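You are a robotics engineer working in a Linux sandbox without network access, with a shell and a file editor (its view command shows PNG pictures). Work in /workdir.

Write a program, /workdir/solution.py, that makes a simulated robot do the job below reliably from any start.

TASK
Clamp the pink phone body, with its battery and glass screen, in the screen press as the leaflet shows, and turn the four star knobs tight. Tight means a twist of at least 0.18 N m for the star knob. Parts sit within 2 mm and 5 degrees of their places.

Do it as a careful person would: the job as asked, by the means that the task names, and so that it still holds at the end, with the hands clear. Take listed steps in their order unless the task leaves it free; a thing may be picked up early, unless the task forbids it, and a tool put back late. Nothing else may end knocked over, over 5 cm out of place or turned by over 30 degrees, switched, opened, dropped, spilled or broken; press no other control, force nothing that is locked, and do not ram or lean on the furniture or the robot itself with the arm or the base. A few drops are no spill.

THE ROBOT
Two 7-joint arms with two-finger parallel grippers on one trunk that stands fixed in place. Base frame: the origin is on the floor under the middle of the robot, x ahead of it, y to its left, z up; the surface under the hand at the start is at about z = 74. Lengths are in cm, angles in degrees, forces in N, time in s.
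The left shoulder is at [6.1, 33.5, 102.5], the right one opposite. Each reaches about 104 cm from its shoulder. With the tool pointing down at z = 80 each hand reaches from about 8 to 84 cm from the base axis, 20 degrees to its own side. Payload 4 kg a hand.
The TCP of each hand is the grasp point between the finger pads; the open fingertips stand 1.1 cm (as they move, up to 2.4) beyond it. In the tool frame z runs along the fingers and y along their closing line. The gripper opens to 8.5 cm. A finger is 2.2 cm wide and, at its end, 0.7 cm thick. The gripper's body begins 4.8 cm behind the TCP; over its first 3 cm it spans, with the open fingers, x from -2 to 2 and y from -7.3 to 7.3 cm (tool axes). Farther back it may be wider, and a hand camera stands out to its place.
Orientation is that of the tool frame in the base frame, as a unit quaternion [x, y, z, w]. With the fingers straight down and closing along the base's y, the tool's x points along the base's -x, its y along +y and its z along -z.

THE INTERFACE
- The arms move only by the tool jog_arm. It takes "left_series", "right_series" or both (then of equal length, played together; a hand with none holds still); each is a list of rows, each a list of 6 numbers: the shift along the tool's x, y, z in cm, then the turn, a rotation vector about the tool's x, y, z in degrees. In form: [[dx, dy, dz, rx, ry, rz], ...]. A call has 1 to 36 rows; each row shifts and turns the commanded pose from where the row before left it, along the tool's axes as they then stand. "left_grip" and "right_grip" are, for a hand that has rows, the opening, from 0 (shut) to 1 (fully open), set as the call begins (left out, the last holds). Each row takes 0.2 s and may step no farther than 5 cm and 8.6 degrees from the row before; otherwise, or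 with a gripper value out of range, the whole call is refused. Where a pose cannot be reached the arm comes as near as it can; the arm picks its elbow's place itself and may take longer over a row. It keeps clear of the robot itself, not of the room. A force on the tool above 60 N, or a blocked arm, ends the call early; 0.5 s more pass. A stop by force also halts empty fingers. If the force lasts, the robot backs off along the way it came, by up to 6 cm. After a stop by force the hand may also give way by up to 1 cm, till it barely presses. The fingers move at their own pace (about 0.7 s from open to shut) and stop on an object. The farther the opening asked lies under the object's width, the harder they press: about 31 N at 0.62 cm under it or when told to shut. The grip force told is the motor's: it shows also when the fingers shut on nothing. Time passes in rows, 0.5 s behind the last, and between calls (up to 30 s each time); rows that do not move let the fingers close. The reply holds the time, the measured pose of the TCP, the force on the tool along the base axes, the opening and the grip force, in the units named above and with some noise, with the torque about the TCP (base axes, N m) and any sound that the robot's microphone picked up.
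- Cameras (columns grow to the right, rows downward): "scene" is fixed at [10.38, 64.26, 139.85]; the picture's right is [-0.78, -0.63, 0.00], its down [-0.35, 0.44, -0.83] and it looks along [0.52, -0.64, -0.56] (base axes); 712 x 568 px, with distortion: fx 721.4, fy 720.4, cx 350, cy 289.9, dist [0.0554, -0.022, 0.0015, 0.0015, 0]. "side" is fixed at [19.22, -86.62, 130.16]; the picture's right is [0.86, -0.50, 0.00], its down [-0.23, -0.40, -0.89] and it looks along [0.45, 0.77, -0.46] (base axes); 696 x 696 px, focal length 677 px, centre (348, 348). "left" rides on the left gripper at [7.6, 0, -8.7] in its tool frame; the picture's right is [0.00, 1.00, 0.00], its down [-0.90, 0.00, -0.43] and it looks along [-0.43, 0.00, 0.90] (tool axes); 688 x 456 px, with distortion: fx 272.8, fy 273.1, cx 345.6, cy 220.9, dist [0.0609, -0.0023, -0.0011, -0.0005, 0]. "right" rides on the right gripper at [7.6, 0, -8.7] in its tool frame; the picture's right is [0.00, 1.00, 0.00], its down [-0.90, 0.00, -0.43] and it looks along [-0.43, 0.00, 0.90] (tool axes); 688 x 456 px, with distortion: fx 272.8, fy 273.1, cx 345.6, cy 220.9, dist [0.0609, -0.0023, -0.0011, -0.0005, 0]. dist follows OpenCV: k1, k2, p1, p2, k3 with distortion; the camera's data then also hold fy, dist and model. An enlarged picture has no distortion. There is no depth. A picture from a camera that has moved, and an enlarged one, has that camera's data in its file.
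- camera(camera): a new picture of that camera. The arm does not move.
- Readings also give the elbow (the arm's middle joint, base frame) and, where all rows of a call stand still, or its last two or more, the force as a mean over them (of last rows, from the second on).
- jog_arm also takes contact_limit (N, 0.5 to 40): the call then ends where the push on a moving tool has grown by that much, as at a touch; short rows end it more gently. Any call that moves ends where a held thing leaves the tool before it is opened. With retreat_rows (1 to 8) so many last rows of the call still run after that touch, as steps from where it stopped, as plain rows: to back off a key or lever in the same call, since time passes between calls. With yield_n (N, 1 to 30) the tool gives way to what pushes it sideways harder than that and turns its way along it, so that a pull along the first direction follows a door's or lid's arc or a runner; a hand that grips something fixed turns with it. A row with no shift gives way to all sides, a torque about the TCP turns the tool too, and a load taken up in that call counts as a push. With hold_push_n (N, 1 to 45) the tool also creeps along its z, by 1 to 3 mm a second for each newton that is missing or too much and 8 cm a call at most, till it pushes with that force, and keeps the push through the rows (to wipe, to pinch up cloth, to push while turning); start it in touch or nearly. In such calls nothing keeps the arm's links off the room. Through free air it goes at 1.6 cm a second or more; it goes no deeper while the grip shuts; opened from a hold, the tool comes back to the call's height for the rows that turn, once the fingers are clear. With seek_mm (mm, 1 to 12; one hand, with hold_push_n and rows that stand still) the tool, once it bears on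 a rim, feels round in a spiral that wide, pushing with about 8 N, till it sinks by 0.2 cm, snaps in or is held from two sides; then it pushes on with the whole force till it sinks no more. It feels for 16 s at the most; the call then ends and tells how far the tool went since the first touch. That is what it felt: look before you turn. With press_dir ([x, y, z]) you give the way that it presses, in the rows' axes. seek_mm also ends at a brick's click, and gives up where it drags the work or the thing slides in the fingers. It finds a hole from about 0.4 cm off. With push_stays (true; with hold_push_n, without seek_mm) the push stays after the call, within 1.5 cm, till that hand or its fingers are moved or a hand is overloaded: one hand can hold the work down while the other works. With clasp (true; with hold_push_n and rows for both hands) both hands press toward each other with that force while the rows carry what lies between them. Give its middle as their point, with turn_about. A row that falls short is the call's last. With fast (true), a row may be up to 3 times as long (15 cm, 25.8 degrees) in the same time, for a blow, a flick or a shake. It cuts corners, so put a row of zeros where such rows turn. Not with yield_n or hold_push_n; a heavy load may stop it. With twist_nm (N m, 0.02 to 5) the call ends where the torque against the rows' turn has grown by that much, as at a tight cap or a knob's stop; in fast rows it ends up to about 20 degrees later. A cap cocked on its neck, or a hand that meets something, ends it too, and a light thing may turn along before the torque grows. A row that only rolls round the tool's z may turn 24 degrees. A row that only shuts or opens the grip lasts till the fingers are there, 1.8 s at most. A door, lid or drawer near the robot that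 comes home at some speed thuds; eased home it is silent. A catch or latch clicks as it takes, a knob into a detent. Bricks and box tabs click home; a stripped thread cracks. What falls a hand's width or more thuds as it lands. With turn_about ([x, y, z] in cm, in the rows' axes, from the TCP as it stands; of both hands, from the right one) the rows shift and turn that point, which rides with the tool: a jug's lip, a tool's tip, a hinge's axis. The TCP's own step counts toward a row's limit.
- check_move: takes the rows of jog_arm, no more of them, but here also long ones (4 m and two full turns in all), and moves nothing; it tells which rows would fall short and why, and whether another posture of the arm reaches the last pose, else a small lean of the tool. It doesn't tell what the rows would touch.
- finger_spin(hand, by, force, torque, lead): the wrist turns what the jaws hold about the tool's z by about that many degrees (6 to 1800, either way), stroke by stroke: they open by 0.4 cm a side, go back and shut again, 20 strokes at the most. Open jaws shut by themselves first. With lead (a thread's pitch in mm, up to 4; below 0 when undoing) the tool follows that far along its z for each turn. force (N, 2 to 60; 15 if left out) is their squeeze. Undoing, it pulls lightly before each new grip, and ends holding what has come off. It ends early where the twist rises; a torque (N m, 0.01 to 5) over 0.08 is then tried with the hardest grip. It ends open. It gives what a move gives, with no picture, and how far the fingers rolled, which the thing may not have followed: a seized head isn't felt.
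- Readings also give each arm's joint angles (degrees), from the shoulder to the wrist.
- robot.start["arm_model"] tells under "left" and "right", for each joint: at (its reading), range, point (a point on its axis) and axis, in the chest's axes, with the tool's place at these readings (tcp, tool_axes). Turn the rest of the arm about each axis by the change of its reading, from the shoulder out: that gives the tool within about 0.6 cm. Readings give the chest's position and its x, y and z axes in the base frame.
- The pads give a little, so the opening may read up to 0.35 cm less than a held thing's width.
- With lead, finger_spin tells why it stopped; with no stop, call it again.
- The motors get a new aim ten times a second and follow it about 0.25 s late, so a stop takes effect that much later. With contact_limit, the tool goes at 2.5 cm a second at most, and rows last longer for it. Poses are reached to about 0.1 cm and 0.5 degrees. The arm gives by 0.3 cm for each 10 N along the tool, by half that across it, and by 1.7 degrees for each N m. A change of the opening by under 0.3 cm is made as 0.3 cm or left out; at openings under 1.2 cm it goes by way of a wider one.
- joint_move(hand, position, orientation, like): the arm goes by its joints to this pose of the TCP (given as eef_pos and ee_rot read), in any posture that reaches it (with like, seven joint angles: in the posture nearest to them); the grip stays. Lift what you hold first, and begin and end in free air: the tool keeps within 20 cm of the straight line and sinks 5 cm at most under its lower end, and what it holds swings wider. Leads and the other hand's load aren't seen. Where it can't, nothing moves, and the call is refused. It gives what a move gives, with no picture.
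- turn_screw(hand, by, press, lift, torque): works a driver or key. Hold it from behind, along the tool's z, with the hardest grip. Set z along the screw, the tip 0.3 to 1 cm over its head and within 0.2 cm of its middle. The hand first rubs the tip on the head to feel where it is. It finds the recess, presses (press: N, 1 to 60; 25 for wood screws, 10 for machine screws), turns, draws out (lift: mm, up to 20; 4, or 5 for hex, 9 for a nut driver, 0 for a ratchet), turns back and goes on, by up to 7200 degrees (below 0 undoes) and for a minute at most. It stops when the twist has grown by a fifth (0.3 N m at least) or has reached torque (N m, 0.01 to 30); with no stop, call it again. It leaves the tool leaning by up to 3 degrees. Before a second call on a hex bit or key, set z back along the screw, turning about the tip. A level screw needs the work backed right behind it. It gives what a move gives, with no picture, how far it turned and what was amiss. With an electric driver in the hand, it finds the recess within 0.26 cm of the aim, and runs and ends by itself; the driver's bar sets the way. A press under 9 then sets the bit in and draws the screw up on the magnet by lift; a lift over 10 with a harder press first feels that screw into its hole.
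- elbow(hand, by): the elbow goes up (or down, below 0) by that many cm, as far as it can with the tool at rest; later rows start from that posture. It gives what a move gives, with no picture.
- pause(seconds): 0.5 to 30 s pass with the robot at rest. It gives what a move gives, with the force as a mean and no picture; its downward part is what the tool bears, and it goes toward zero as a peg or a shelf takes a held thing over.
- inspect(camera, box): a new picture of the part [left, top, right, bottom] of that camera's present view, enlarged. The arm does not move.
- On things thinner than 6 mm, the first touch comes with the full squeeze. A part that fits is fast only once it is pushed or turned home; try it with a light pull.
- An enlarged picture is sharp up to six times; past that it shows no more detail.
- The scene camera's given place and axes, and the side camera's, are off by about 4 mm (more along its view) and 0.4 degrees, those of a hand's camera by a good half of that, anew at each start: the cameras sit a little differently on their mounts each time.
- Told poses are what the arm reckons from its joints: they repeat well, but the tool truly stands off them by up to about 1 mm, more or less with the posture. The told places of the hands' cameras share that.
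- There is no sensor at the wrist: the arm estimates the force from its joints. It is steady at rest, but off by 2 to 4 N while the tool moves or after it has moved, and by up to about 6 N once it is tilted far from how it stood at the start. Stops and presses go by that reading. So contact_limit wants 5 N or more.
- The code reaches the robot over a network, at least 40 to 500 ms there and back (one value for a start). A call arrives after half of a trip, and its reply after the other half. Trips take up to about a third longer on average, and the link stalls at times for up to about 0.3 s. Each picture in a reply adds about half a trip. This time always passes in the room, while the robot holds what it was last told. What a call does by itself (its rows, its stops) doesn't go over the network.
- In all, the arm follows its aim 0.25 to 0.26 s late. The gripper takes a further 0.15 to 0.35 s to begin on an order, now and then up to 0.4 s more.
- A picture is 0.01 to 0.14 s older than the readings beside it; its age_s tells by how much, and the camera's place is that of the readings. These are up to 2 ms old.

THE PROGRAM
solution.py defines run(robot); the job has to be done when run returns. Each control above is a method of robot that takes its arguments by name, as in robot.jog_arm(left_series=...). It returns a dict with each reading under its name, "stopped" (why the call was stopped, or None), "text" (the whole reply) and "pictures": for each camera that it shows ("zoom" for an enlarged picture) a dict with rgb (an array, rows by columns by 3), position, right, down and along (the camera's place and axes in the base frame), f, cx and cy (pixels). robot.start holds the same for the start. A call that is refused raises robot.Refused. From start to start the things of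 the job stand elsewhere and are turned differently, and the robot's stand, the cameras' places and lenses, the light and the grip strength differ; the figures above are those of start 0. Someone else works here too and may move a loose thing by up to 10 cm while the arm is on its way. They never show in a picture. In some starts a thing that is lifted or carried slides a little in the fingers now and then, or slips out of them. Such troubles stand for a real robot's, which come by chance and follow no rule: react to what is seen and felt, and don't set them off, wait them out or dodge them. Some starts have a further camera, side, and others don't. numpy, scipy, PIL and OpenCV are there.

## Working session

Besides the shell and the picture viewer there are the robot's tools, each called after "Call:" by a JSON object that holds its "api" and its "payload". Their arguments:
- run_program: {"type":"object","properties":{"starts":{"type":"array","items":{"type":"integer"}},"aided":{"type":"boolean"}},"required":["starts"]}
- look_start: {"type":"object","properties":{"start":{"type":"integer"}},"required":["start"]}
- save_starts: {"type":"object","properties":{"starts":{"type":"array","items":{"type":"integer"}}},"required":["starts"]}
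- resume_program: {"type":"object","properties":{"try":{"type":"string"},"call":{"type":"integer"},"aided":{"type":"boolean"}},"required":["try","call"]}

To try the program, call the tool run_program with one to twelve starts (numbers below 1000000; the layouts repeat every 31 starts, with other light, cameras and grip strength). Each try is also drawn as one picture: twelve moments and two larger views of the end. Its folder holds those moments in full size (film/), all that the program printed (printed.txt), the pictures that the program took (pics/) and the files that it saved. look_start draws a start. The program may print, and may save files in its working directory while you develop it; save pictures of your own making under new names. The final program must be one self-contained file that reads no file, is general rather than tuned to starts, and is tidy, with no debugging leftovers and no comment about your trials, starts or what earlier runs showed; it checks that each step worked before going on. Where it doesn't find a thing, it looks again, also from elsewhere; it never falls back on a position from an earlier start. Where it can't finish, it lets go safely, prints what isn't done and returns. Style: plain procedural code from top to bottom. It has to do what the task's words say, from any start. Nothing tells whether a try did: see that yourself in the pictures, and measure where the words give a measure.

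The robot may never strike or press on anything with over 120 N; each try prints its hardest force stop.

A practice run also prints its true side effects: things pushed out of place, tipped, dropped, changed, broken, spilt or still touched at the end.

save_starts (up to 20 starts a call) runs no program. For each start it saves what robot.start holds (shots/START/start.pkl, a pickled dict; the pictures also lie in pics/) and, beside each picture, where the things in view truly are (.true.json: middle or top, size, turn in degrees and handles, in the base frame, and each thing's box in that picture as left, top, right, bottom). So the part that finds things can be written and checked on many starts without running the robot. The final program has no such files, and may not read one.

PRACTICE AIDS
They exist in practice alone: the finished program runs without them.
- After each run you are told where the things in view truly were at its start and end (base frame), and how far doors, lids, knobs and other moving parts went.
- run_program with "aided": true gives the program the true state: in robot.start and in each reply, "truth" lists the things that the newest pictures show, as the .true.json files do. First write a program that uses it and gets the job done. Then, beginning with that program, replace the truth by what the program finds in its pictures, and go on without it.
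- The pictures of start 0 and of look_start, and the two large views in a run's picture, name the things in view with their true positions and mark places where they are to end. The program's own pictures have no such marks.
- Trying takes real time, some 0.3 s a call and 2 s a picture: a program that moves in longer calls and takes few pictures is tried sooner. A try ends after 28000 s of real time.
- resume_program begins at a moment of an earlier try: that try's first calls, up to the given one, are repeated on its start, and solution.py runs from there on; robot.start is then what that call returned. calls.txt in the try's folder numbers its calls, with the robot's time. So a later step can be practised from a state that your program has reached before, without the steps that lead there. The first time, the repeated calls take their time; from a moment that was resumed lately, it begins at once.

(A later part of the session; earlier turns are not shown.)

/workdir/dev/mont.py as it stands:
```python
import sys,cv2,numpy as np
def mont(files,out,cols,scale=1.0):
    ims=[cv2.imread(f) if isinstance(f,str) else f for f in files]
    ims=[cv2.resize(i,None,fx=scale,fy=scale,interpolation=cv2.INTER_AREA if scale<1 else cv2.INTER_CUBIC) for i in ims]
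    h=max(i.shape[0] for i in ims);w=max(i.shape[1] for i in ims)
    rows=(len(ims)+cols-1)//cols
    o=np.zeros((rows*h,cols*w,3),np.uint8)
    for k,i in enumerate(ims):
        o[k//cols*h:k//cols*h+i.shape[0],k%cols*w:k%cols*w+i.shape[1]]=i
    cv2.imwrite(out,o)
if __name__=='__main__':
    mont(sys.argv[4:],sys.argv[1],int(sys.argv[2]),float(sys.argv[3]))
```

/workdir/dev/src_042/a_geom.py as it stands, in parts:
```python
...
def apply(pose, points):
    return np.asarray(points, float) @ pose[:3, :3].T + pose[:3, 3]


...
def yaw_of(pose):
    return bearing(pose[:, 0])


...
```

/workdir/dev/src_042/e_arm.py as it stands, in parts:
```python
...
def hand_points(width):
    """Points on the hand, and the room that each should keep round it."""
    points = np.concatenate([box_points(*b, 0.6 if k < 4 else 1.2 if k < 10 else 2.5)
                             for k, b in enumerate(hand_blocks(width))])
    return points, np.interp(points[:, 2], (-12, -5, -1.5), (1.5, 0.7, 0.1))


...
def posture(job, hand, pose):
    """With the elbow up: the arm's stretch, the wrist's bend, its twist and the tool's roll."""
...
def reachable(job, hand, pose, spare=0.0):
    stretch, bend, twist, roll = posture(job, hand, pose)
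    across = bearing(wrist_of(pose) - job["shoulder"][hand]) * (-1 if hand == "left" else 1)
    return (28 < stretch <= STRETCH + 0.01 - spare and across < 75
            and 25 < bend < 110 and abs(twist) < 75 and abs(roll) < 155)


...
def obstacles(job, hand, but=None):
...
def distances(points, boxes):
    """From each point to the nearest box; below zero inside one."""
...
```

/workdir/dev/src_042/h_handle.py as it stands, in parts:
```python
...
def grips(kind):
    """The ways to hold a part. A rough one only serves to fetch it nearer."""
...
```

```bash
cd /workdir && cat src/i_act.py
```

```text
# ---------------------------------------------------------------- taking and placing

def forget(job, part):
    job["loose"] = [other for other in job["loose"] if other is not part]


def rise(job, hand, by, width=None):
    move(job, hand, drawn_in(job, hand, shift(z=by) @ job["aim"][hand]), width, step=1.5)


def check_load(job):
    """See how the held part lies in the fingers now. Gives its pose on the bench."""
    load = job["load"]
    hand, kind = load["hand"], load["kind"]
    squeeze = np.diag([1, opening(job, hand) / load["grasp"]["width"] if kind == "foam" else 1, 1, 1])
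    shape = moved(OVER_PRESS[kind], squeeze)
    shot = look(job, hand, around(kind, tool(job, hand) @ load["pose"], 0.6))
    pose = shot["tool"] @ load["pose"] @ inv(load.get("bias", np.eye(4)))
    freedom = (0.2, 0.2, 0.1, 1.5, 1.5, 2)
    fit = refine([shot], moved(HUELESS[kind], squeeze), pose, (0.05, 0.05, 0.03, 0.4, 0.4, 0.8), 0.08)
    shifted = max((refine([shot], shape, pose @ shift(x), freedom, reach)
                   for x, reach in ((0, 0.25), (-0.12, 0.08), (0.12, 0.08))), key=lambda other: other["share"])
    if shifted["share"] > fit["share"] + (0.05 if "bias" in load else 0.02):
        fit = shifted
    if fit["share"] < 0.8 or fit["weakest"] < 0.55:
        pad = shot["tool"] @ shift(z=tip(opening(job, hand)))
        poses = [pad @ turn(y=a) @ inv(pad) @ pose @ shift(z=z) for a in range(-24, 25, 4) for z in (0, -0.4)]
        other = search(shot, shape, poses + turned(pose, range(-28, 29, 4)), 1.2, freedom)
        if quality(other) > quality(fit) + 0.12:
            fit = other
    show("held " + kind, shot, fit)
    note("  held", kind, gap(pose, fit["pose"]), fit["share"], fit["weakest"], tone_share(shot, kind, fit["pose"]), opening(job, hand))
    if fit["share"] > 0.5:
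        # One picture tells the distance poorly; the height at which the part was taken tells it better.
        slid = abs(fit["pose"][2, 3] - pose[2, 3]) > 0.16
        load.setdefault("bias", np.eye(4) if slid else inv(fit["pose"]) @ along_sight(shot, fit["pose"], pose[2, 3]))
        load["pose"] = inv(shot["tool"]) @ fit["pose"] @ load["bias"]
    return tool(job, hand) @ load["pose"]


def carrying(job, pose):
    """The tool's pose that brings the held part to this pose."""
    return pose @ inv(job["load"]["pose"])


def check_part(job, hand, part):
    """Look whether a loose part still lies where it was seen. Gives its pose if so."""
    kind, pose = part["kind"], part["pose"]
    if not part.get("askew"):
        return sight(job, hand, kind, pose, (-8, 0, 8), 0.5 if part.get("measured") else 0.72)
    shot = look(job, hand, around(kind, pose, 0.8))
    fit = refine([shot], OVER_PRESS[kind], pose, (0.05, 0.05, 0.03, 0.3, 0.3, 0.5), 0.3, cover_of(job, hand, pose))
    show("askew " + kind, shot, fit)
    note("  askew", kind, gap(pose, fit["pose"]), fit["share"])
    return fit["pose"] if fit["share"] > 0.4 else None


def pick(job, choice):
    """Take the part as planned. Gives False if it has to be looked for and planned anew."""
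    hand, part, grasp = choice["hand"], choice["part"], choice["grasp"]
    kind, goal, boxes = part["kind"], part["pose"] @ grasp["pose"], obstacles(job, hand, part)
    height = min(np.ptp(around(kind, part["pose"], 0)[:, 2]), 2.4)
    over = [drawn_in(job, hand, backed_off(goal, height + more)) for more in (3.5, 5, 7, 9)]
    take_turn(job, hand)
    travel(job, hand, max(over, key=lambda pose: min(room(job, hand, pose, FULL_WIDTH, boxes), 0.3)), FULL_WIDTH)
    pose = check_part(job, hand, part)
    if pose is None:
        return False
    goal = pose @ grasp["pose"]
    jog(job, hand, [job["aim"][hand]] * 3 + between(job["aim"][hand], backed_off(goal, height + 1.0), 1.0),
        choice["width"])
    settle(job, hand, backed_off(goal, height + 0.3), (0.3, 0))
    move(job, hand, goal, step=0.3, contact_limit=8)
    note("BLOCKED", gap(goal, tool(job, hand)), force(job, hand)) if tool(job, hand)[2, 3] > goal[2, 3] + 0.3 else 0
    if tool(job, hand)[2, 3] < goal[2, 3] + 0.3:
        move(job, hand, goal)
        grip(job, hand, grasp["width"] - (0.45 if kind == "foam" else 0.9))
        note("  gripped", opening(job, hand), job["now"][hand + "_finger_force"], gap(goal, tool(job, hand)))
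        if max(grasp["width"] - EMPTY, 0.04) < opening(job, hand) < max(grasp["span"], KINDS[kind]["width"]) + 0.35:
            job["load"] = {"hand": hand, "kind": kind, "grasp": grasp,
                           "pose": inv(tool(job, hand)) @ goal @ inv(grasp["held"])}
            if not move(job, hand, drawn_in(job, hand, shift(z=2) @ goal), step=0.5, contact_limit=14):
                return True
            job["load"] = None
        grip(job, hand, choice["width"])
    note("MISSED", kind)
    job["misses"].append((kind, hand, grasp["pose"]))
    move(job, hand, drawn_in(job, hand, backed_off(goal, 6)), step=1.5)
    return False


def let_go(job, hand, by=LET_GO):
    job["load"] = None
    grip(job, hand, opening(job, hand) + by)
    move(job, hand, drawn_in(job, hand, backed_off(job["aim"][hand], 6)), step=1.5)


def set_down(job, pose):
    hand, kind = job["load"]["hand"], job["load"]["kind"]
    travel(job, hand, carrying(job, shift(z=2.5) @ pose))
    check_load(job)
    move(job, hand, carrying(job, shift(z=1.5) @ pose), step=1.0)
    move(job, hand, carrying(job, shift(z=-0.1) @ pose), step=0.2, contact_limit=6)
    held = tool(job, hand) @ job["load"]["pose"]
    let_go(job, hand, 1.4)
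    if tilt_of(held) < 10:
        job["loose"].append({"kind": kind, "pose": level(held, job["press"][hand][2, 3])})
    else:
        seek(job, kind, held)


def put_aside(job):
    """Set the held part down on another, free spot, as upright as the grip allows."""
    load = job["load"]
    hand, kind = load["hand"], load["kind"]
    rest = load["grasp"]["rest"]
    rest = shift(z=-apply(rest, SKINS[kind]["triangle"])[..., 2].min()) @ rest
    poses = [pose @ rest for spot in free_spots(job, hand, kind) for pose in turned(shift(*spot), range(0, 360, 20))]
    boxes = obstacles(job, hand)
    poses = [pose for pose in poses if reachable(job, hand, carrying(job, pose), 1.5) and lies_free(kind, pose, boxes)]
    poses.sort(key=lambda pose: apart(pose, job["press"][hand] @ shift(y=-14))
               + 40 * (apart(pose, job["aim"][hand] @ load["pose"]) < 7)
               + norm(gap(job["aim"][hand], carrying(job, pose)) * (0.5, 0.5, 0.5, 0.1, 0.1, 0.1)))
    for lift in (0.0, 0.3, 0.6, 1.0, 1.5):
        for pose in poses[:150]:
            if can_hold(job, hand, carrying(job, shift(z=lift) @ pose), opening(job, hand) + 1.4, boxes):
                note("ASIDE", kind, pose[:3, 3], round(tilt_of(pose)), lift)
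                set_down(job, shift(z=lift) @ pose)
                return
    raise GiveUp("there is no room to set the %s down" % KINDS[kind]["name"])


def check_press(job, hand, kind, seat):
    """Measure from here what a part of this kind fits into. Gives the press's pose to match."""
    press, load = job["press"][hand], job["load"]
    shot = look(job, hand, around("press", press, 0))
    cover = apply(press, assembly(job)["triangle"][len(assembly(job, ["guide"])["triangle"]):])
    shape = assembly(job, ["guide"])
    if kind == "battery":
        shape, cover = moved(SHAPES["body"], SEATS["body"][0]), apply(press, shape["triangle"])
    if load:
        cover = np.concatenate([cover, apply(shot["tool"] @ load["pose"], SHAPES[load["kind"]]["triangle"])])
    mouth = shift(*seat[:2, 3], KINDS[kind]["entry"])
    shape, freedom = moved(shape, inv(mouth)), (0.1, 0.1, 0.004, 0.1, 0.1, 0.3)
    fit = refine([shot], shape, press @ mouth, freedom, 0.2, cover)
    if fit["weakest"] < 0.45:
        poses = [pose @ mouth for pose in turned(press, (-3, 0, 3))]
        fit = max(fit, search(shot, shape, poses, 1.5, freedom, cover), key=lambda f: f["share"])
    if fit["share"] < 0.35:
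        shot, poses = look(job, hand), [pose @ mouth for pose in turned(press, range(-30, 31, 3))]
        fit = search(shot, shape, poses, 10, freedom, cover, 0.3)
    show("press", shot, fit)
    note("  press", gap(press @ mouth, fit["pose"]), fit["share"], fit["weakest"], fit["length"])
    found = fit["pose"] @ inv(mouth) if fit["share"] > 0.45 else press
    if apart(found, press) > 0.4 or abs(gap(press, found)[5]) > 1.5:
        note("PRESS MOVED", gap(press, found))
        job["press"] = {h: pose @ level(inv(press) @ found, 0) for h, pose in job["press"].items()}
    return found


def height_over(kind, seat, pose):
    """How far the highest corner of a part's foot stands over its seat."""
    x, y, _ = KINDS[kind]["size"]
    return float(apply(inv(seat) @ pose, ring(oblong(x / 2, y / 2), 0))[:, 2].max())


def check_grip(job, seat):
    """Where the part has slid in the fingers, make sure that it can still be brought to its seat."""
    load = job["load"]
    hand, kind = load["hand"], load["kind"]
    slid = gap(inv(load["grasp"]["held"]), load["pose"])
    if norm(slid[:3]) > 0.3 or norm(slid[3:5]) > 3.5:
        note("SLID", kind, slid)
        pose = carrying(job, job["press"][hand] @ seat @ shift(z=0.45))
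        if kind == "knob" or not can_hold(job, hand, pose, opening(job, hand) + LET_GO, obstacles(job, hand)):
            raise Awkward


def line_up(job, seat, offset):
    """Bring the held part just over the mouth of its seat. Gives the seat's pose on the bench."""
    hand, kind = job["load"]["hand"], job["load"]["kind"]
    depth = KINDS[kind]["entry"] - seat[2, 3]
    for _ in range(4):
        check_grip(job, seat)
        travel(job, hand, drawn_in(job, hand, carrying(job, job["press"][hand] @ seat @ shift(z=depth + HOVER))))
        held = check_load(job)
        target = check_press(job, hand, kind, seat) @ shift(*offset) @ seat
        off = gap(target @ shift(z=depth + HOVER), held)
        if norm(off[:3]) < 0.8 and norm(off[3:]) < 3:
            break
    settle(job, hand, carrying(job, target @ shift(z=depth + 0.2)))
    note("  hover", gap(target, tool(job, hand) @ job["load"]["pose"]), force(job, hand))
    if apart(target, tool(job, hand) @ job["load"]["pose"]) > 0.35:
        raise Awkward
    return target


def push_down(job, hand, pose, newtons):
    """Go down to the pose and on till the hand pushes with that force, then ease off."""
    if not move(job, hand, shift(z=-newtons / 14) @ pose, step=0.15, contact_limit=newtons):
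        slack = tool(job, hand)[2, 3] - job["aim"][hand][2, 3]
        move(job, hand, shift(z=slack - 0.05) @ job["aim"][hand], touching=True)


def insert(job, seat):
    """Lower the held part into its seat and push it home; where it catches, try a little to the side.

    A flat part that catches at one end tilts up there, and so shows which way it has to go.
    """
    hand, kind = job["load"]["hand"], job["load"]["kind"]
    spec = KINDS[kind]
    depth = spec["entry"] - seat[2, 3]
    drift = np.zeros(2)
    for offset in spec["play"] * FEELING:
        target = line_up(job, seat, offset + drift)
        move(job, hand, carrying(job, target @ shift(z=max(depth - 0.5, -0.1))), step=0.1,
             contact_limit=10 if kind == "guide" else 6)
        note("  entered", gap(target, tool(job, hand) @ job["load"]["pose"]), depth, force(job, hand))
        if kind == "battery":
            return
        held = check_load(job)
        if height_over(kind, target, held) < depth - 0.2:
            if kind == "foam":
                move(job, hand, carrying(job, target @ shift(z=0.1)), step=0.15, contact_limit=6)
                return
            if kind == "glass":
                # The phone has play between the guides; its screen goes half of the way with it.
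                target = shift(*job["phone shift"] / 2) @ target
            for push in spec["pushes"]:
                push_down(job, hand, carrying(job, target), push)
                note("  pushed", push, gap(target, tool(job, hand) @ job["load"]["pose"]), force(job, hand))
                height = height_over(kind, target, check_load(job))
                if height < 0.12:
                    break
            if height < 0.3:
                return
        elif kind not in ("guide", "bar") and tilt_of(inv(target) @ held) > 1:
            drift += 0.08 * unit((seat @ inv(target) @ held)[:2, 2])
        note("RETRY", kind, drift)
        rise(job, hand, 1.5)
    raise Awkward


def tamp(job, hand, point, width, newtons, draw=None):
    """Press on a point with the fingertips, and move it if a motion is given. Gives how far over it they rest."""
    pose = job["aim"][hand]
    tips = apply(pose, [(x, 0, tip(width)) for x in (-1.1, 0, 1.1)])
    goal = shift(*(point - np.r_[tips[1, :2], tips[:, 2].min()])) @ pose
    travel(job, hand, shift(z=max(pose[2, 3] - goal[2, 3], 1.0)) @ goal)
    move(job, hand, shift(z=0.9) @ goal, step=1.0)
    push_down(job, hand, goal, newtons)
    if draw is not None:
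        move(job, hand, draw @ job["aim"][hand], step=0.15, touching=True, hold_push_n=newtons)
        note("DRAWN", gap(goal, tool(job, hand)), force(job, hand))
        job["aim"][hand], job["doubt"][hand] = tool(job, hand), 4.0
    height = tool(job, hand)[2, 3] - goal[2, 3]
    note("  tamped", newtons, height)
    rise(job, hand, 1)
    return height


def press_home(job, hand, kind, target, pose):
    """Press a part down into its seat, in the middle and toward both ends. Tells whether it went down.

    A battery that rides on the rim of its bay is first drawn off it.
    """
    top, width = KINDS[kind]["size"][2], 0.0 if kind == "guide" else 1.6
    points = {"guide": [(0.45, 0.45)], "body": [(4.2, 0), (-5.4, 0)]}.get(kind, [(0, 0), (-1.6, 0), (1.6, 0)])
    grip(job, hand, width)
    if kind == "battery" and apart(pose, target) > 0.12:
        draw = shift(*(0.15 * unit((target - pose)[:2, 3]))) @ level(target, 0) @ inv(level(pose, 0))
        tamp(job, hand, apply(pose, (0, 0, top)), width, 7, draw)
    for newtons in (15, 25, 36) if kind in ("battery", "guide") else (6,):
        height = max([tamp(job, hand, apply(target, (x, y, top)), width, newtons) for x, y in points][-2:])
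        if height < 0.07:
            break
    rise(job, hand, 6, 6.0)
    return height < 0.15


def look_at_seat(job, hand, kind, seat):
    """Look for a part that has been let go over a seat. Gives the seat's pose, and the part's or None."""
    target = check_press(job, hand, kind, seat) @ seat
    shot, shape = look(job, hand, around(kind, target, 0.7)), OVER_PRESS[kind]
    cover = apply(target @ inv(seat), assembly(job, but=seat)["triangle"])
    starts = [(start @ shift(z=z), reach) for z, reach in ((0, 0.12), (0, 0.3), (0.4, 0.2))
              for start in turned(target, range(0, 60, 10) if kind == "knob" else [0])]
    if kind == "battery":
        shape = subset(shape, shape["marked"])
        starts += [(target @ shift(0.3 * x, 0.3 * y, 0.2) @ turn(6 * y, -3.5 * x), 0.25) for x, y in FEELING[2:6]]
    fit = max((refine([shot], shape, start, (0.2, 0.2, 0.1, 1, 1, 3), reach, cover) for start, reach in starts),
              key=lambda fit: fit["share"])
    show("placed " + kind, shot, fit)
    note("PLACED", kind, gap(target, fit["pose"]), fit["share"], fit["weakest"], tone_share(shot, kind, fit["pose"], cover))
    there = fit["share"] > (0.72 if kind == "battery" else 0.55) and tone_share(shot, kind, fit["pose"], cover) > 0.3
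    return target, fit["pose"] if there else None


def in_seat(kind, target, pose, reach, height):
    return (pose is not None and apart(pose, target) < reach and height_over(kind, target, pose) < height
            and (kind == "knob" or abs(wrap(yaw_of(pose) - yaw_of(target), KINDS[kind]["period"])) < 5))


def find_at_seat(job, choice, last, reach, height):
    """Find a part that was last at that place. Gives its seat's pose, and its own unless it lies farther off."""
    hand, kind, seat = choice["hand"], choice["part"]["kind"], choice["seat"]
    target, pose = job["press"][hand] @ seat, None
    if apart(last, target) < 2:
        target, pose = look_at_seat(job, hand, kind, seat)
    if in_seat(kind, target, pose, reach, height):
        return target, pose
    note("UNSEATED", kind)
    part = seek(job, kind, last)
    if part is None or part.get("face down") or not in_seat(kind, target, part["pose"], reach, max(height, 0.3)):
        return target, None
    forget(job, part)
    take_turn(job, hand)
    travel(job, hand, drawn_in(job, hand, shift(z=6) @ target @ choice["grasp"]["held"]))
    return target, part["pose"]


def bed_battery(job, choice, last):
    """Work the battery into its bay. Tells whether it is then felt and seen to lie there."""
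    hand, seat = choice["hand"], choice["seat"]
    target, pose = find_at_seat(job, choice, last, 2, 0.9)
    for _ in range(4):
        if pose is None:
            return False
        felt = press_home(job, hand, "battery", target, pose)
        target, pose = find_at_seat(job, choice, target, 2, 0.9)
        if felt and in_seat("battery", target, pose, 0.25, 0.3):
            job["phone shift"] = np.clip((target - check_press(job, hand, "body", seat) @ seat)[:2, 3], -0.1, 0.1)
            note("  phone shift", job["phone shift"])
            return True
    seek(job, "battery", target)
    return False


def check_seated(job, choice, last):
    """Tell whether a part, last held at that place, has ended in its seat; else find where it lies."""
    kind = choice["part"]["kind"]
    if kind == "battery":
        return bed_battery(job, choice, last)
    target, pose = find_at_seat(job, choice, last, 0.25, {"guide": 0.7, "bar": 0.5, "knob": 0.9}.get(kind, 0.4))
    if pose is not None and kind not in ("bar", "knob") and height_over(kind, target, pose) > 0.22:
        note("PRESSING", kind)
        press_home(job, choice["hand"], kind, target, pose)
        target, pose = find_at_seat(job, choice, target, 0.25, 0.25)
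    return pose is not None


def push_free(job, part):
    """Push a part that no grip can get at toward the open bench. Gives where to look for it then."""
    push = plan_push(job, part) or plan_push(dict(job, caution=0.3), part)
    if push is None:
        return part["pose"]
    hand, pose, way = push
    note("PUSH", part["kind"], hand, pose[:3, 3], round(180 - tilt_of(pose)), way)
    take_turn(job, hand)
    grip(job, hand, 0.0)
    travel(job, hand, drawn_in(job, hand, shift(z=5) @ pose))
    settle(job, hand, shift(z=2) @ pose, (0.3, 0))
    move(job, hand, pose, step=0.3, contact_limit=6)
    if tool(job, hand)[2, 3] < pose[2, 3] + 0.35:
        move(job, hand, pose, touching=True)
        move(job, hand, shift(*way) @ pose, step=0.5, contact_limit=10)
        note("  pushed", gap(pose, tool(job, hand)), force(job, hand))
        move(job, hand, shift(*(-0.4 * unit(way))) @ job["aim"][hand])
    place = shift(*(tool(job, hand) - pose)[:2, 3]) @ part["pose"]
    rise(job, hand, 8)
    return place


def choose(job, kind):
    """The next thing to do with a part of this kind.

    Where no grip is open, the part gets a closer look, then a wider choice of grips, and then a push.
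    """
    for _ in range(8):
        seek(job, kind)
        seated, parts = seatings(job, kind), [part for part in job["loose"] if part["kind"] == kind]
        if not parts:
            raise GiveUp("the %s was not found" % KINDS[kind]["name"])
        for caution in (1.0, 0.3):
            plans = [p for p in (plan(dict(job, caution=caution), part, seated) for part in parts) if p]
            if plans:
                return min(plans, key=lambda p: p["effort"])
        note("NOPLAN", kind)
        for part in parts:
            if part.get("measured") and not part["askew"]:
                part["askew"] = True
            else:
                place = push_free(job, part) if part.get("measured") else part["pose"]
                forget(job, part)
                locate(job, kind, place)
    raise GiveUp("the fingers cannot get at the %s" % KINDS[kind]["name"])


def deliver(job, choice):
    """Take the held part where the plan says and let it go. Tells whether that was in its seat."""
    if "spot" in choice:
        set_down(job, choice["spot"])
        return False
    if "seat" in choice:
        try:
            if job["load"]["kind"] == "knob":
                start_knob(job, choice["seat"], choice["grasp"]["lean"])
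            else:
                insert(job, choice["seat"])
            let_go(job, choice["hand"])
            return True
        except Awkward:
            note("AWKWARD")
            job["misses"].append((job["load"]["kind"], choice["hand"], choice["grasp"]["pose"]))
    put_aside(job)
    return False


def fit_part(job, kind):
    """Fetch one part of this kind and put it in its place."""
    for _ in range(16):
        mark(job)
        choice = choose(job, kind)
        hand, part = choice["hand"], choice["part"]
        note("PLAN", kind, hand, gap(DOWN, choice["grasp"]["pose"]), choice["width"], part["pose"][:3, 3], round(tilt_of(part["pose"])), [k for k in ("spot", "seat") if k in choice])
        try:
            taken = pick(job, choice)
            forget(job, part)
            if not taken:
                note("AGAIN", kind)
                seek(job, kind, part["pose"])
                continue
            check_load(job)
            if not deliver(job, choice):
                continue
            last = job["press"][hand] @ choice["seat"]
        except Slipped:
            note("SLIPPED", kind, tool(job, hand)[:3, 3])
            last, job["load"] = tool(job, hand) @ job["load"]["pose"], None
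            forget(job, part)
            grip(job, hand, choice["grasp"]["width"] + LET_GO)
            rise(job, hand, 6)
        if "seat" not in choice:
            seek(job, kind, last)
        elif check_seated(job, choice, last):
            job["placed"].append((kind, choice["seat"] @ shift(z=0.5) if kind == "knob" else choice["seat"]))
            return
    raise GiveUp("the %s could not be put in its place" % KINDS[kind]["name"])
```

```bash
cd /workdir && cat src/c_parts.py src/z_run.py src/y_begin.py; cat dev/core.py dev/xr.py dev/xf.py dev/build.py
```

```text
# ---------------------------------------------------------------- the parts

PLATE_TOP, MAT_TOP, PIN_TOP, GUIDE_TOP, STUD_TOP = 1.4, 1.6, 2.3, 3.8, 5.9
BENCH, BENCH_FRONT, RACK_TOP, LEAFLET_SLOPE = 74.0, 24.0, 1.0, 62.0
CORNERS = ((1, 1), (-1, 1), (-1, -1), (1, -1))
STUDS = [(3.6 * sx, 4.8 * sy) for sx, sy in CORNERS]
GUIDE_AT = (5.95, 2.65)
GUIDE_HOLES = ((-0.7, 0.8), (0.8, -0.7))

MAT = solid([(oblong(6.1, 2.8), PLATE_TOP), (oblong(6.1, 2.8), MAT_TOP)], RED)
SHAPES = {
    "press": join(
        solid([(oblong(9.4, 6.1), 0.2), (oblong(9.5, 6.2), 0.3), (oblong(9.5, 6.2), 1.3),
               (oblong(9.4, 6.1), PLATE_TOP)], ANY),
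        MAT,
        *[solid([(circle(0.3, x, y, 12), PLATE_TOP), (circle(0.3, x, y, 12), STUD_TOP - 0.2),
                 (circle(0.2, x, y, 12), STUD_TOP)], ANY) for x, y in STUDS]),
    "guide": join(
        solid([(ell(0.015), 0.015), (ell(0.015), 2.385)], ORANGE, spacing=0.15),
        *[patch(circle(0.26, x, y), 2.4, DARK) for x, y in GUIDE_HOLES],
        *[underside(circle(0.26, x, y), DARK) for x, y in GUIDE_HOLES]),
    "body": join(
        solid([(oblong(6.1, 2.8, 0.6), 0), (oblong(6.2, 2.9, 0.7), 0.1),
               (oblong(6.2, 2.9, 0.7), 0.7)], PINK),
        patch(oblong(1.5, 2.4, 0, 4.2), 0.7, GREEN), patch(oblong(0.45, 2.2, 0, -5.4), 0.7, GREEN)),
    "battery": join(
        solid([(oblong(3.5, 2.0, 0.1), 0.02), (oblong(3.5, 2.0, 0.1), 0.38)], DARK),
        patch(oblong(3.42, 0.49, 0, 0, 1.44), 0.4, LIGHT),
        patch(oblong(1.55, 0.43, 0, -1.55, -1.18), 0.4, LIGHT)),
    "glass": join(
        solid([(oblong(6.2, 2.9, 0.7), 0), (oblong(6.2, 2.9, 0.7), 0.25)], DARK),
        *[patch(oblong(0.08, 1.08, 0, x), 0.3, LIGHT) for x in (-5.55, 5.55)]),
    "foam": solid([(oblong(6.15, 2.85, 0.7), 0), (oblong(6.15, 2.85, 0.7), 0.6)], GREEN),
    "plate": solid([(oblong(6.2, 2.9, 0.7), 0.03), (oblong(6.2, 2.9, 0.7), 0.97)], ANY, creased=True),
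    "bar": join(
        solid([(oblong(6.0, 0.9, 0.2), 0), (oblong(6.0, 0.9, 0.2), 1.0)], ANY, creased=True),
        *[patch(circle(0.38, x), 1.0, DARK) for x in (-4.8, 4.8)],
        *[underside(circle(0.38, x), DARK) for x in (-4.8, 4.8)]),
    "knob": join(
        solid([(circle(1.345, count=48, lobe=0.11), 0.9), (circle(1.345, count=48, lobe=0.11), 1.75),
               (circle(1.22, count=48, lobe=0.1), 2.0)], DARK),
        patch(circle(1.22, count=48, lobe=0.1), 2.0, ANY),
        solid([(circle(0.71), 0), (circle(0.71), 0.9)], ANY),
        underside(circle(0.71), ORANGE), underside(circle(0.33), DARK)),
}

# A skin is the outside of a part that has one tone; of the press, it is the rubber mat.
TONES = {"press": 42, "guide": 60, "body": 6, "battery": "dark", "glass": "dark", "foam": 175,
         "plate": -117, "bar": "grey", "knob": "dark"}
SKINS = {kind: subset(shape, (shape["face1"] != shape["face2"]).any(1)) for kind, shape in SHAPES.items()}
SKINS["press"] = MAT
# Over the dark inside of the phone, the battery and the glass can be lighter than their ground.
HUELESS = {kind: dict(shape, hue=shape["hue"] * shape["marked"][:, None]) for kind, shape in SHAPES.items()}
# The ends of its labels tell best how far along the battery lies.
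LABEL_ENDS = SHAPES["battery"]["marked"] & (abs(SHAPES["battery"]["tangent"][:, 1]) > 0.7)
HUELESS["battery"]["length"] = SHAPES["battery"]["length"] * np.where(LABEL_ENDS, 4, 1)
OVER_PRESS = dict(SHAPES, battery=HUELESS["battery"], glass=HUELESS["glass"])
BRASS, CELL = 78, 0.25

LEAFLET = moved(join(patch(oblong(21.0, 14.85, 0, 0, 14.85), 0, LIGHT, 1.0),
                     patch(oblong(5.3, 3.45, 0, 12.7, 4.6), 0, DARK, 0.5),
                     patch(oblong(1.5, 1.6, 0, 12.7, 4.6), 0, BLUE, 0.5)), turn(x=LEAFLET_SLOPE))
# The open fingers as the hand's camera sees them, with their rounded corner left off.
PADS = join(*[solid([(oblong(0.975, 0.39, 0, -0.125, y), z) for z in (-2.6, 1.15)], DARK, spacing=0.1)
              for y in (-4.675, 4.675)])
PADS = subset(PADS, (PADS["point"][:, 2] > -2.2)
              & ((abs(PADS["point"][:, 1]) < 4.6) | (PADS["point"][:, 2] > 0.4)))

# size: the box round it; period: the turn after which it looks the same; width: between the jaws;
# side: the heights between which the jaws can bear; tips: the fingertips' height over its foot;
# entry: the height in the press at which it meets its seat; play: the room that it has there;
# pushes: the forces with which it is seated, one after the other as far as needed.
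KINDS = {
    "guide": dict(name="corner guide", size=(2.6, 2.6, 2.4), period=360, width=2.6, side=(0.0, 2.4),
                  tips=0.9, entry=PIN_TOP, play=0.07, pushes=(12, 22, 34)),
    "body": dict(name="phone body", size=(12.4, 5.8, 0.7), period=360, width=5.8, side=(0.1, 0.7),
                 tips=0.05, entry=GUIDE_TOP, play=0.06, pushes=(6, 10)),
    "battery": dict(name="battery", size=(7.0, 4.0, 0.4), period=360, width=4.0, side=(0.0, 0.4),
                    tips=0.12, entry=MAT_TOP + 0.7, play=0.1, pushes=()),
    "glass": dict(name="glass screen", size=(12.4, 5.8, 0.3), period=180, width=5.8, side=(0.0, 0.3),
                  tips=0.0, entry=GUIDE_TOP, play=0.06, pushes=(5,)),
    "foam": dict(name="foam pad", size=(12.3, 5.7, 0.6), period=180, width=5.7, side=(0.0, 0.6),
                 tips=0.12, entry=GUIDE_TOP, play=0.1, pushes=()),
    "plate": dict(name="pressure plate", size=(12.4, 5.8, 1.0), period=180, width=5.8, side=(0.0, 1.0),
                  tips=0.22, entry=GUIDE_TOP, play=0.06, pushes=(6, 10)),
    "bar": dict(name="cross bar", size=(12.0, 1.8, 1.0), period=180, width=1.8, side=(0.0, 1.0),
                tips=0.22, entry=STUD_TOP, play=0.12, pushes=(7, 14)),
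    "knob": dict(name="star knob", size=(2.8, 2.8, 2.0), period=60, width=2.8, side=(0.9, 1.75),
                 tips=0.55, entry=STUD_TOP, play=0.1, pushes=()),
}

HOVER, LET_GO, KNOB_OPEN, REGRIP = 1.5, 0.8, 3.6, 28.0
FEELING = np.array([(0, 0), (0, 0), (1, 0), (-1, 0), (0, 1), (0, -1), *CORNERS,
                    (2.5, 0), (-2.5, 0), (0, 2.5), (0, -2.5)])

SEATS = {
    "guide": [shift(sx * GUIDE_AT[0], sy * GUIDE_AT[1], PLATE_TOP) @ turn(z=90 * k)
              for k, (sx, sy) in enumerate(CORNERS)],
    "body": [shift(z=MAT_TOP)],
    "battery": [shift(-1.2, 0, MAT_TOP + 0.3)],
    "glass": [shift(z=MAT_TOP + 0.7)],
    "foam": [shift(z=MAT_TOP + 1.0)],
    "plate": [shift(z=MAT_TOP + 1.6)],
    "bar": [shift(x, 0, MAT_TOP + 2.6) @ turn(z=90) for x in (-3.6, 3.6)],
    "knob": [shift(*STUDS[k], MAT_TOP + 3.6) for k in (1, 3, 0, 2)],
}


def clear_hands(job):
    """Put down what is still held, and take both hands away."""
    try:
        if job["load"]:
            put_aside(job)
    except GiveUp:
        hand = job["load"]["hand"]
        job["load"] = None
        move(job, hand, shift(z=-12) @ job["aim"][hand], step=0.4, contact_limit=6)
        let_go(job, hand)
    except Slipped:
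        job["load"] = None
    for hand in HANDS:
        park(job, hand)


def run(robot):
    job = begin(robot)
    try:
        find_press(job)
        find_leaflet(job)
        survey(job, KINDS)
        for kind in KINDS:
            while free_seats(job, kind):
                fit_part(job, kind)
        tighten(job)
        print("Done: the phone is clamped and the four star knobs are tight.")
    except (GiveUp, ValueError, robot.Refused) as reason:
        left = [KINDS[kind]["name"] for kind in KINDS if free_seats(job, kind)]
        print("Not finished: %s. Still to do: %s." % (reason, ", ".join(left + ["tightening the star knobs"])))
    mark(job, "job.pkl")
    clear_hands(job)
    note("END")
# ---------------------------------------------------------------- the job

def begin(robot):
    """The record of all that is known about the robot and the bench."""
    job = {"robot": robot, "now": robot.start, "load": None, "caution": 1.0,
           "aim": {}, "doubt": dict.fromkeys(HANDS, 1.0), "offset": dict.fromkeys(HANDS, np.zeros(3)),
           "shoulder": {}, "lens": {}, "mount": {}, "correction": {},
           "press": {}, "leaflet": None, "racks": {}, "views": [], "glimpses": [],
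           "loose": [], "placed": [], "misses": [], "turned": {}, "phone shift": np.zeros(2)}
    chest = shift(*robot.start["chest position"])
    chest[:3, :3] = np.array(robot.start["chest axes"], float).T
    for hand in HANDS:
        shot = make_shot(call(job, "camera", camera=hand)["pictures"][hand])
        job["aim"][hand] = tool(job, hand)
        job["shoulder"][hand] = apply(chest, [6.0, 33.0 if hand == "left" else -33.0, 0])
        job["lens"][hand] = {key: shot[key] for key in ("f", "centre", "dist", "size")}
        job["mount"][hand] = inv(tool(job, hand)) @ shot["told"]
        job["correction"][hand] = np.eye(4)
    return job


import glob,pickle,sys,time,json,os
sys.path.insert(0,'/workdir/dev')
from mont import mont
for _f in sorted(glob.glob('/workdir/src/[a-y]_*.py')): exec(compile(open(_f).read(),_f,'exec'))
np.set_printoptions(precision=3,suppress=True,linewidth=200)
def draw(fit,k=0,img=None,shot=None):
    if not fit['matches']: return np.clip(shot['rgb'][:,:,::-1]*1.2,0,255).astype(np.uint8).copy() if img is None else img
    m=fit['matches'][k]
    if img is None: img=np.clip(m['shot']['rgb'][:,:,::-1]*1.2,0,255).astype(np.uint8).copy()
    px=project(m['shot'],apply(fit['pose'],m['point']))[0];a=agreement(m,fit['pose'],.09)
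    for p,w in zip(px,a): cv2.circle(img,(int(p[0]*16),int(p[1]*16)),16,(0,255,0) if w>.5 else (0,0,255),-1,cv2.LINE_AA,4)
    return img
def tool_of(r,h):
    T=np.eye(4);T[:3,:3]=Rotation.from_quat(r[h+'_ee_rot']).as_matrix();T[:3,3]=r[h+'_eef_pos'];return T
def note(*a):
    if a[0]=="  pass" and not os.environ.get("V"): return
    print('  ',*[round(float(x),3) if isinstance(x,(float,np.floating)) else x for x in a])
def show(*a): pass
def load_shot(run,n,job,hand=None,width=8.5):
    calls=[int(l.split()[0]) for l in open(f'/workdir/runs/{run}/calls.txt') if l.split()[-1] in('camera','inspect')]
    fs=sorted((f for f in glob.glob(f'/workdir/runs/{run}/pics/*.json') if '/000_' not in f and 'true' not in f),key=lambda f:int(os.path.basename(f).split('_')[0]))
    f=fs[calls.index(n)];p=json.load(open(f));p['rgb']=cv2.imread(f[:-4]+'png')[:,:,::-1]
    hand=hand or f.split('_')[-1][:-5]
    p['position']=p['position']+job.get('offset',{}).get(hand,np.zeros(3))
    sh=make_shot(p,job['correction'][hand]);sh['tool']=sh['told']@inv(job['mount'][hand]);sh['cover']=hand_cover(width,sh['tool']);return sh
def load_job(run): return dict({'offset':dict.fromkeys(HANDS,np.zeros(3))},**pickle.load(open(f'/workdir/runs/{run}/job.pkl','rb')))

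def run(robot):
    job=resumed(robot)
    try:
        n=0
        for kind in KINDS:
            while free_seats(job,kind) and n<3:
                fit_part(job,kind);n+=1
    except GiveUp as e: print(e)
    clear_hands(job);finish()

_fit_part=fit_part
def fit_part(job,kind):
    if kind in MARKED:
        part=next(p for p in job['loose'] if p['kind']==kind)
        part.update({'askew':True,'face down':True});note('FLIPTEST',kind)
    _fit_part(job,kind)
    if kind=='glass': raise GiveUp('test over')
import glob,sys,re,base64,zlib
src=''.join(open(f).read() for f in sorted(glob.glob('/workdir/src/[a-z]_*.py')))
if len(sys.argv)>1 and sys.argv[1]=='final':
    src=''.join(l for l in src.splitlines(True) if not re.match(r'\s*(note|show|mark)\(',l))
    src=src.rstrip()+'\n'
else:
    src+=open('/workdir/dev/debug.py').read()
    for f in sys.argv[1:]:
        src+='_JOB=%r\n'%base64.b64encode(zlib.compress(open(f,'rb').read())) if f.endswith('.pkl') else open(f).read()
compile(src,'s','exec')
open('/workdir/solution.py','w').write(src)
```

View /workdir/runs/043_start29/film.png

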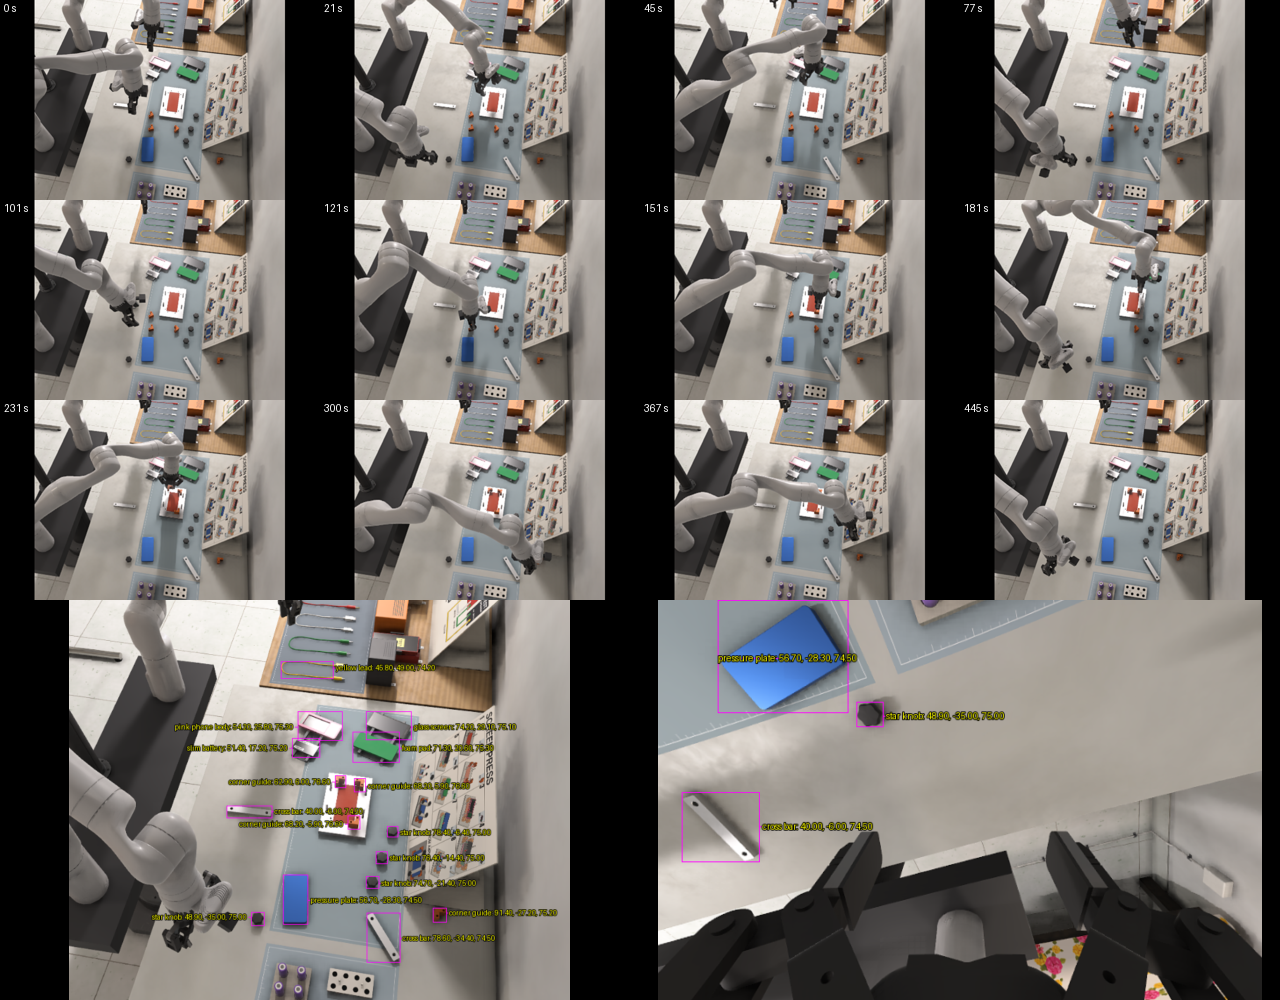

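```bash
cd /workdir && cat > dev/l29.py <<'E'
exec(open('/workdir/dev/core.py').read())
job=pickle.load(open('runs/043_start29/job_0141.pkl','rb'))
print(job.keys())
print('shoulder',job['shoulder'],'leaflet',job['leaflet'][:3,3],yaw_of(job['leaflet']),'site',job['site'][:3,3],yaw_of(job['site']))
for p in job['loose']: print(p['kind'],p['pose'][:3,3],round(yaw_of(p['pose'])),{k:v for k,v in p.items() if k not in('kind','pose')})
part=[p for p in job['loose'] if p['kind']=='guide'][0]
hand='right'
boxes=obstacles(job,hand,part)
for g in grips('guide'):
    pose=part['pose']@g['pose']
    st=posture(job,hand,pose)
    pts,need=hand_points(3.6)
    P=apply(pose,pts)
    d=[(distances(P,[b])-need).min() for b in boxes]
    if st[0]<80: print(g['yaw'],g['lean'],np.round(st,1),reachable(job,hand,pose),'bench',round((P[:,2]-need).min()-job['press'][hand][2,3],2),'box',int(np.argmin(d)),round(min(d),2))
E
OMP_NUM_THREADS=1 python dev/l29.py; dev/lg 043_start29 141 210 | cut -c1-200
```

```text
dict_keys(['load', 'caution', 'aim', 'doubt', 'offset', 'shoulder', 'lens', 'mount', 'correction', 'press', 'leaflet', 'racks', 'glimpses', 'loose', 'placed', 'misses', 'turned', 'phone shift', 'site'])
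shoulder {'left': array([  5.99,  33.01, 102.49]), 'right': array([  5.99, -32.99, 102.49])} leaflet [83.121 -3.562 73.998] -89.91054164909666 site [65.503  0.003 73.943] -90.01213917553696
body [54.16  25.817 74.95 ] -18 {}
foam [71.205 20.641 74.936] 161 {}
glass [74.149 29.143 74.921] 161 {}
battery [51.315 17.261 74.939] -18 {}
knob [78.293 -6.369 73.941] 112 {}
bar [39.96  -5.959 73.944] 1 {}
plate [ 56.707 -28.355  73.943] 99 {}
knob [ 74.69  -21.382  73.943] 61 {}
knob [ 48.814 -35.07   73.944] 19 {}
knob [ 76.41  -14.448  73.943] 44 {}
bar [ 78.564 -34.401  73.944] 127 {}
guide [ 91.474 -28.872  73.942] 95 {}
90 10 [79.8 83.9  0.4 -2.2] False bench 0.89 box 12 -2.15
270 -10 [ 79.8  83.9   0.4 177.8] False bench 0.89 box 12 -1.96
90 20 [74.3 73.   0.8 -2.4] False bench 0.71 box 12 -2.2
270 -20 [ 74.3  73.    0.8 177.6] False bench 0.71 box 12 -1.66
90 30 [69.1 38.2  2.  -3.7] True bench 0.53 box 12 -1.38
270 -30 [ 69.1  38.2   2.  176.3] False bench 0.53 box 12 -1.38
90 40 [64.6 15.1  6.6 -8.4] False bench 0.35 box 12 -1.24
270 -40 [ 64.6  15.1   6.6 171.6] False bench 0.35 box 12 -1.24
90 50 [  61.     5.9  158.5 -160.4] False bench 0.26 box 12 -1.18
270 -50 [ 61.    5.9 158.5  19.6] False bench -1.43 box 12 -1.18
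[141] PLACED guide [0.02 0 -0.02 -0.24 0.76 -0.24] 0.96 0.96 1.0
[141] NOPLAN guide
[153] fallen guide [91.51 -28.83 73.99] 1 95 0.79 0.76 0.77 [0 0 0 0.1 -0.8 0.]
[153] NOPLAN guide
[153] NOPLAN guide
[153] PUSH guide right [90.65 -31.57 77.59] 30 [-0.17 1.99 0.]
[160] pushed [1.98 -0.03 -0.01 0.09 -0.18 0.17] [0.1 -0.8 -0.6]
[174] fallen guide [91.43 -27.13 73.97] 1 92 0.64 0.63 0.64 [0 0 -0.1 -0.4 -0.4 -0.2]
[174] NOPLAN guide
[174] NOPLAN guide
[186] fallen guide [91.41 -27.13 73.94] 0 93 0.66 0.65 0.65 [0 0 0 0.2 -0.6 0.1]
[186] NOPLAN guide
[186] NOPLAN guide
[198] fallen guide [91.42 -27.13 73.98] 1 92 0.63 0.62 0.64 [0 0 0 -0.6 -0.1 -0.1]
[198] NOPLAN guide
[199] END
```

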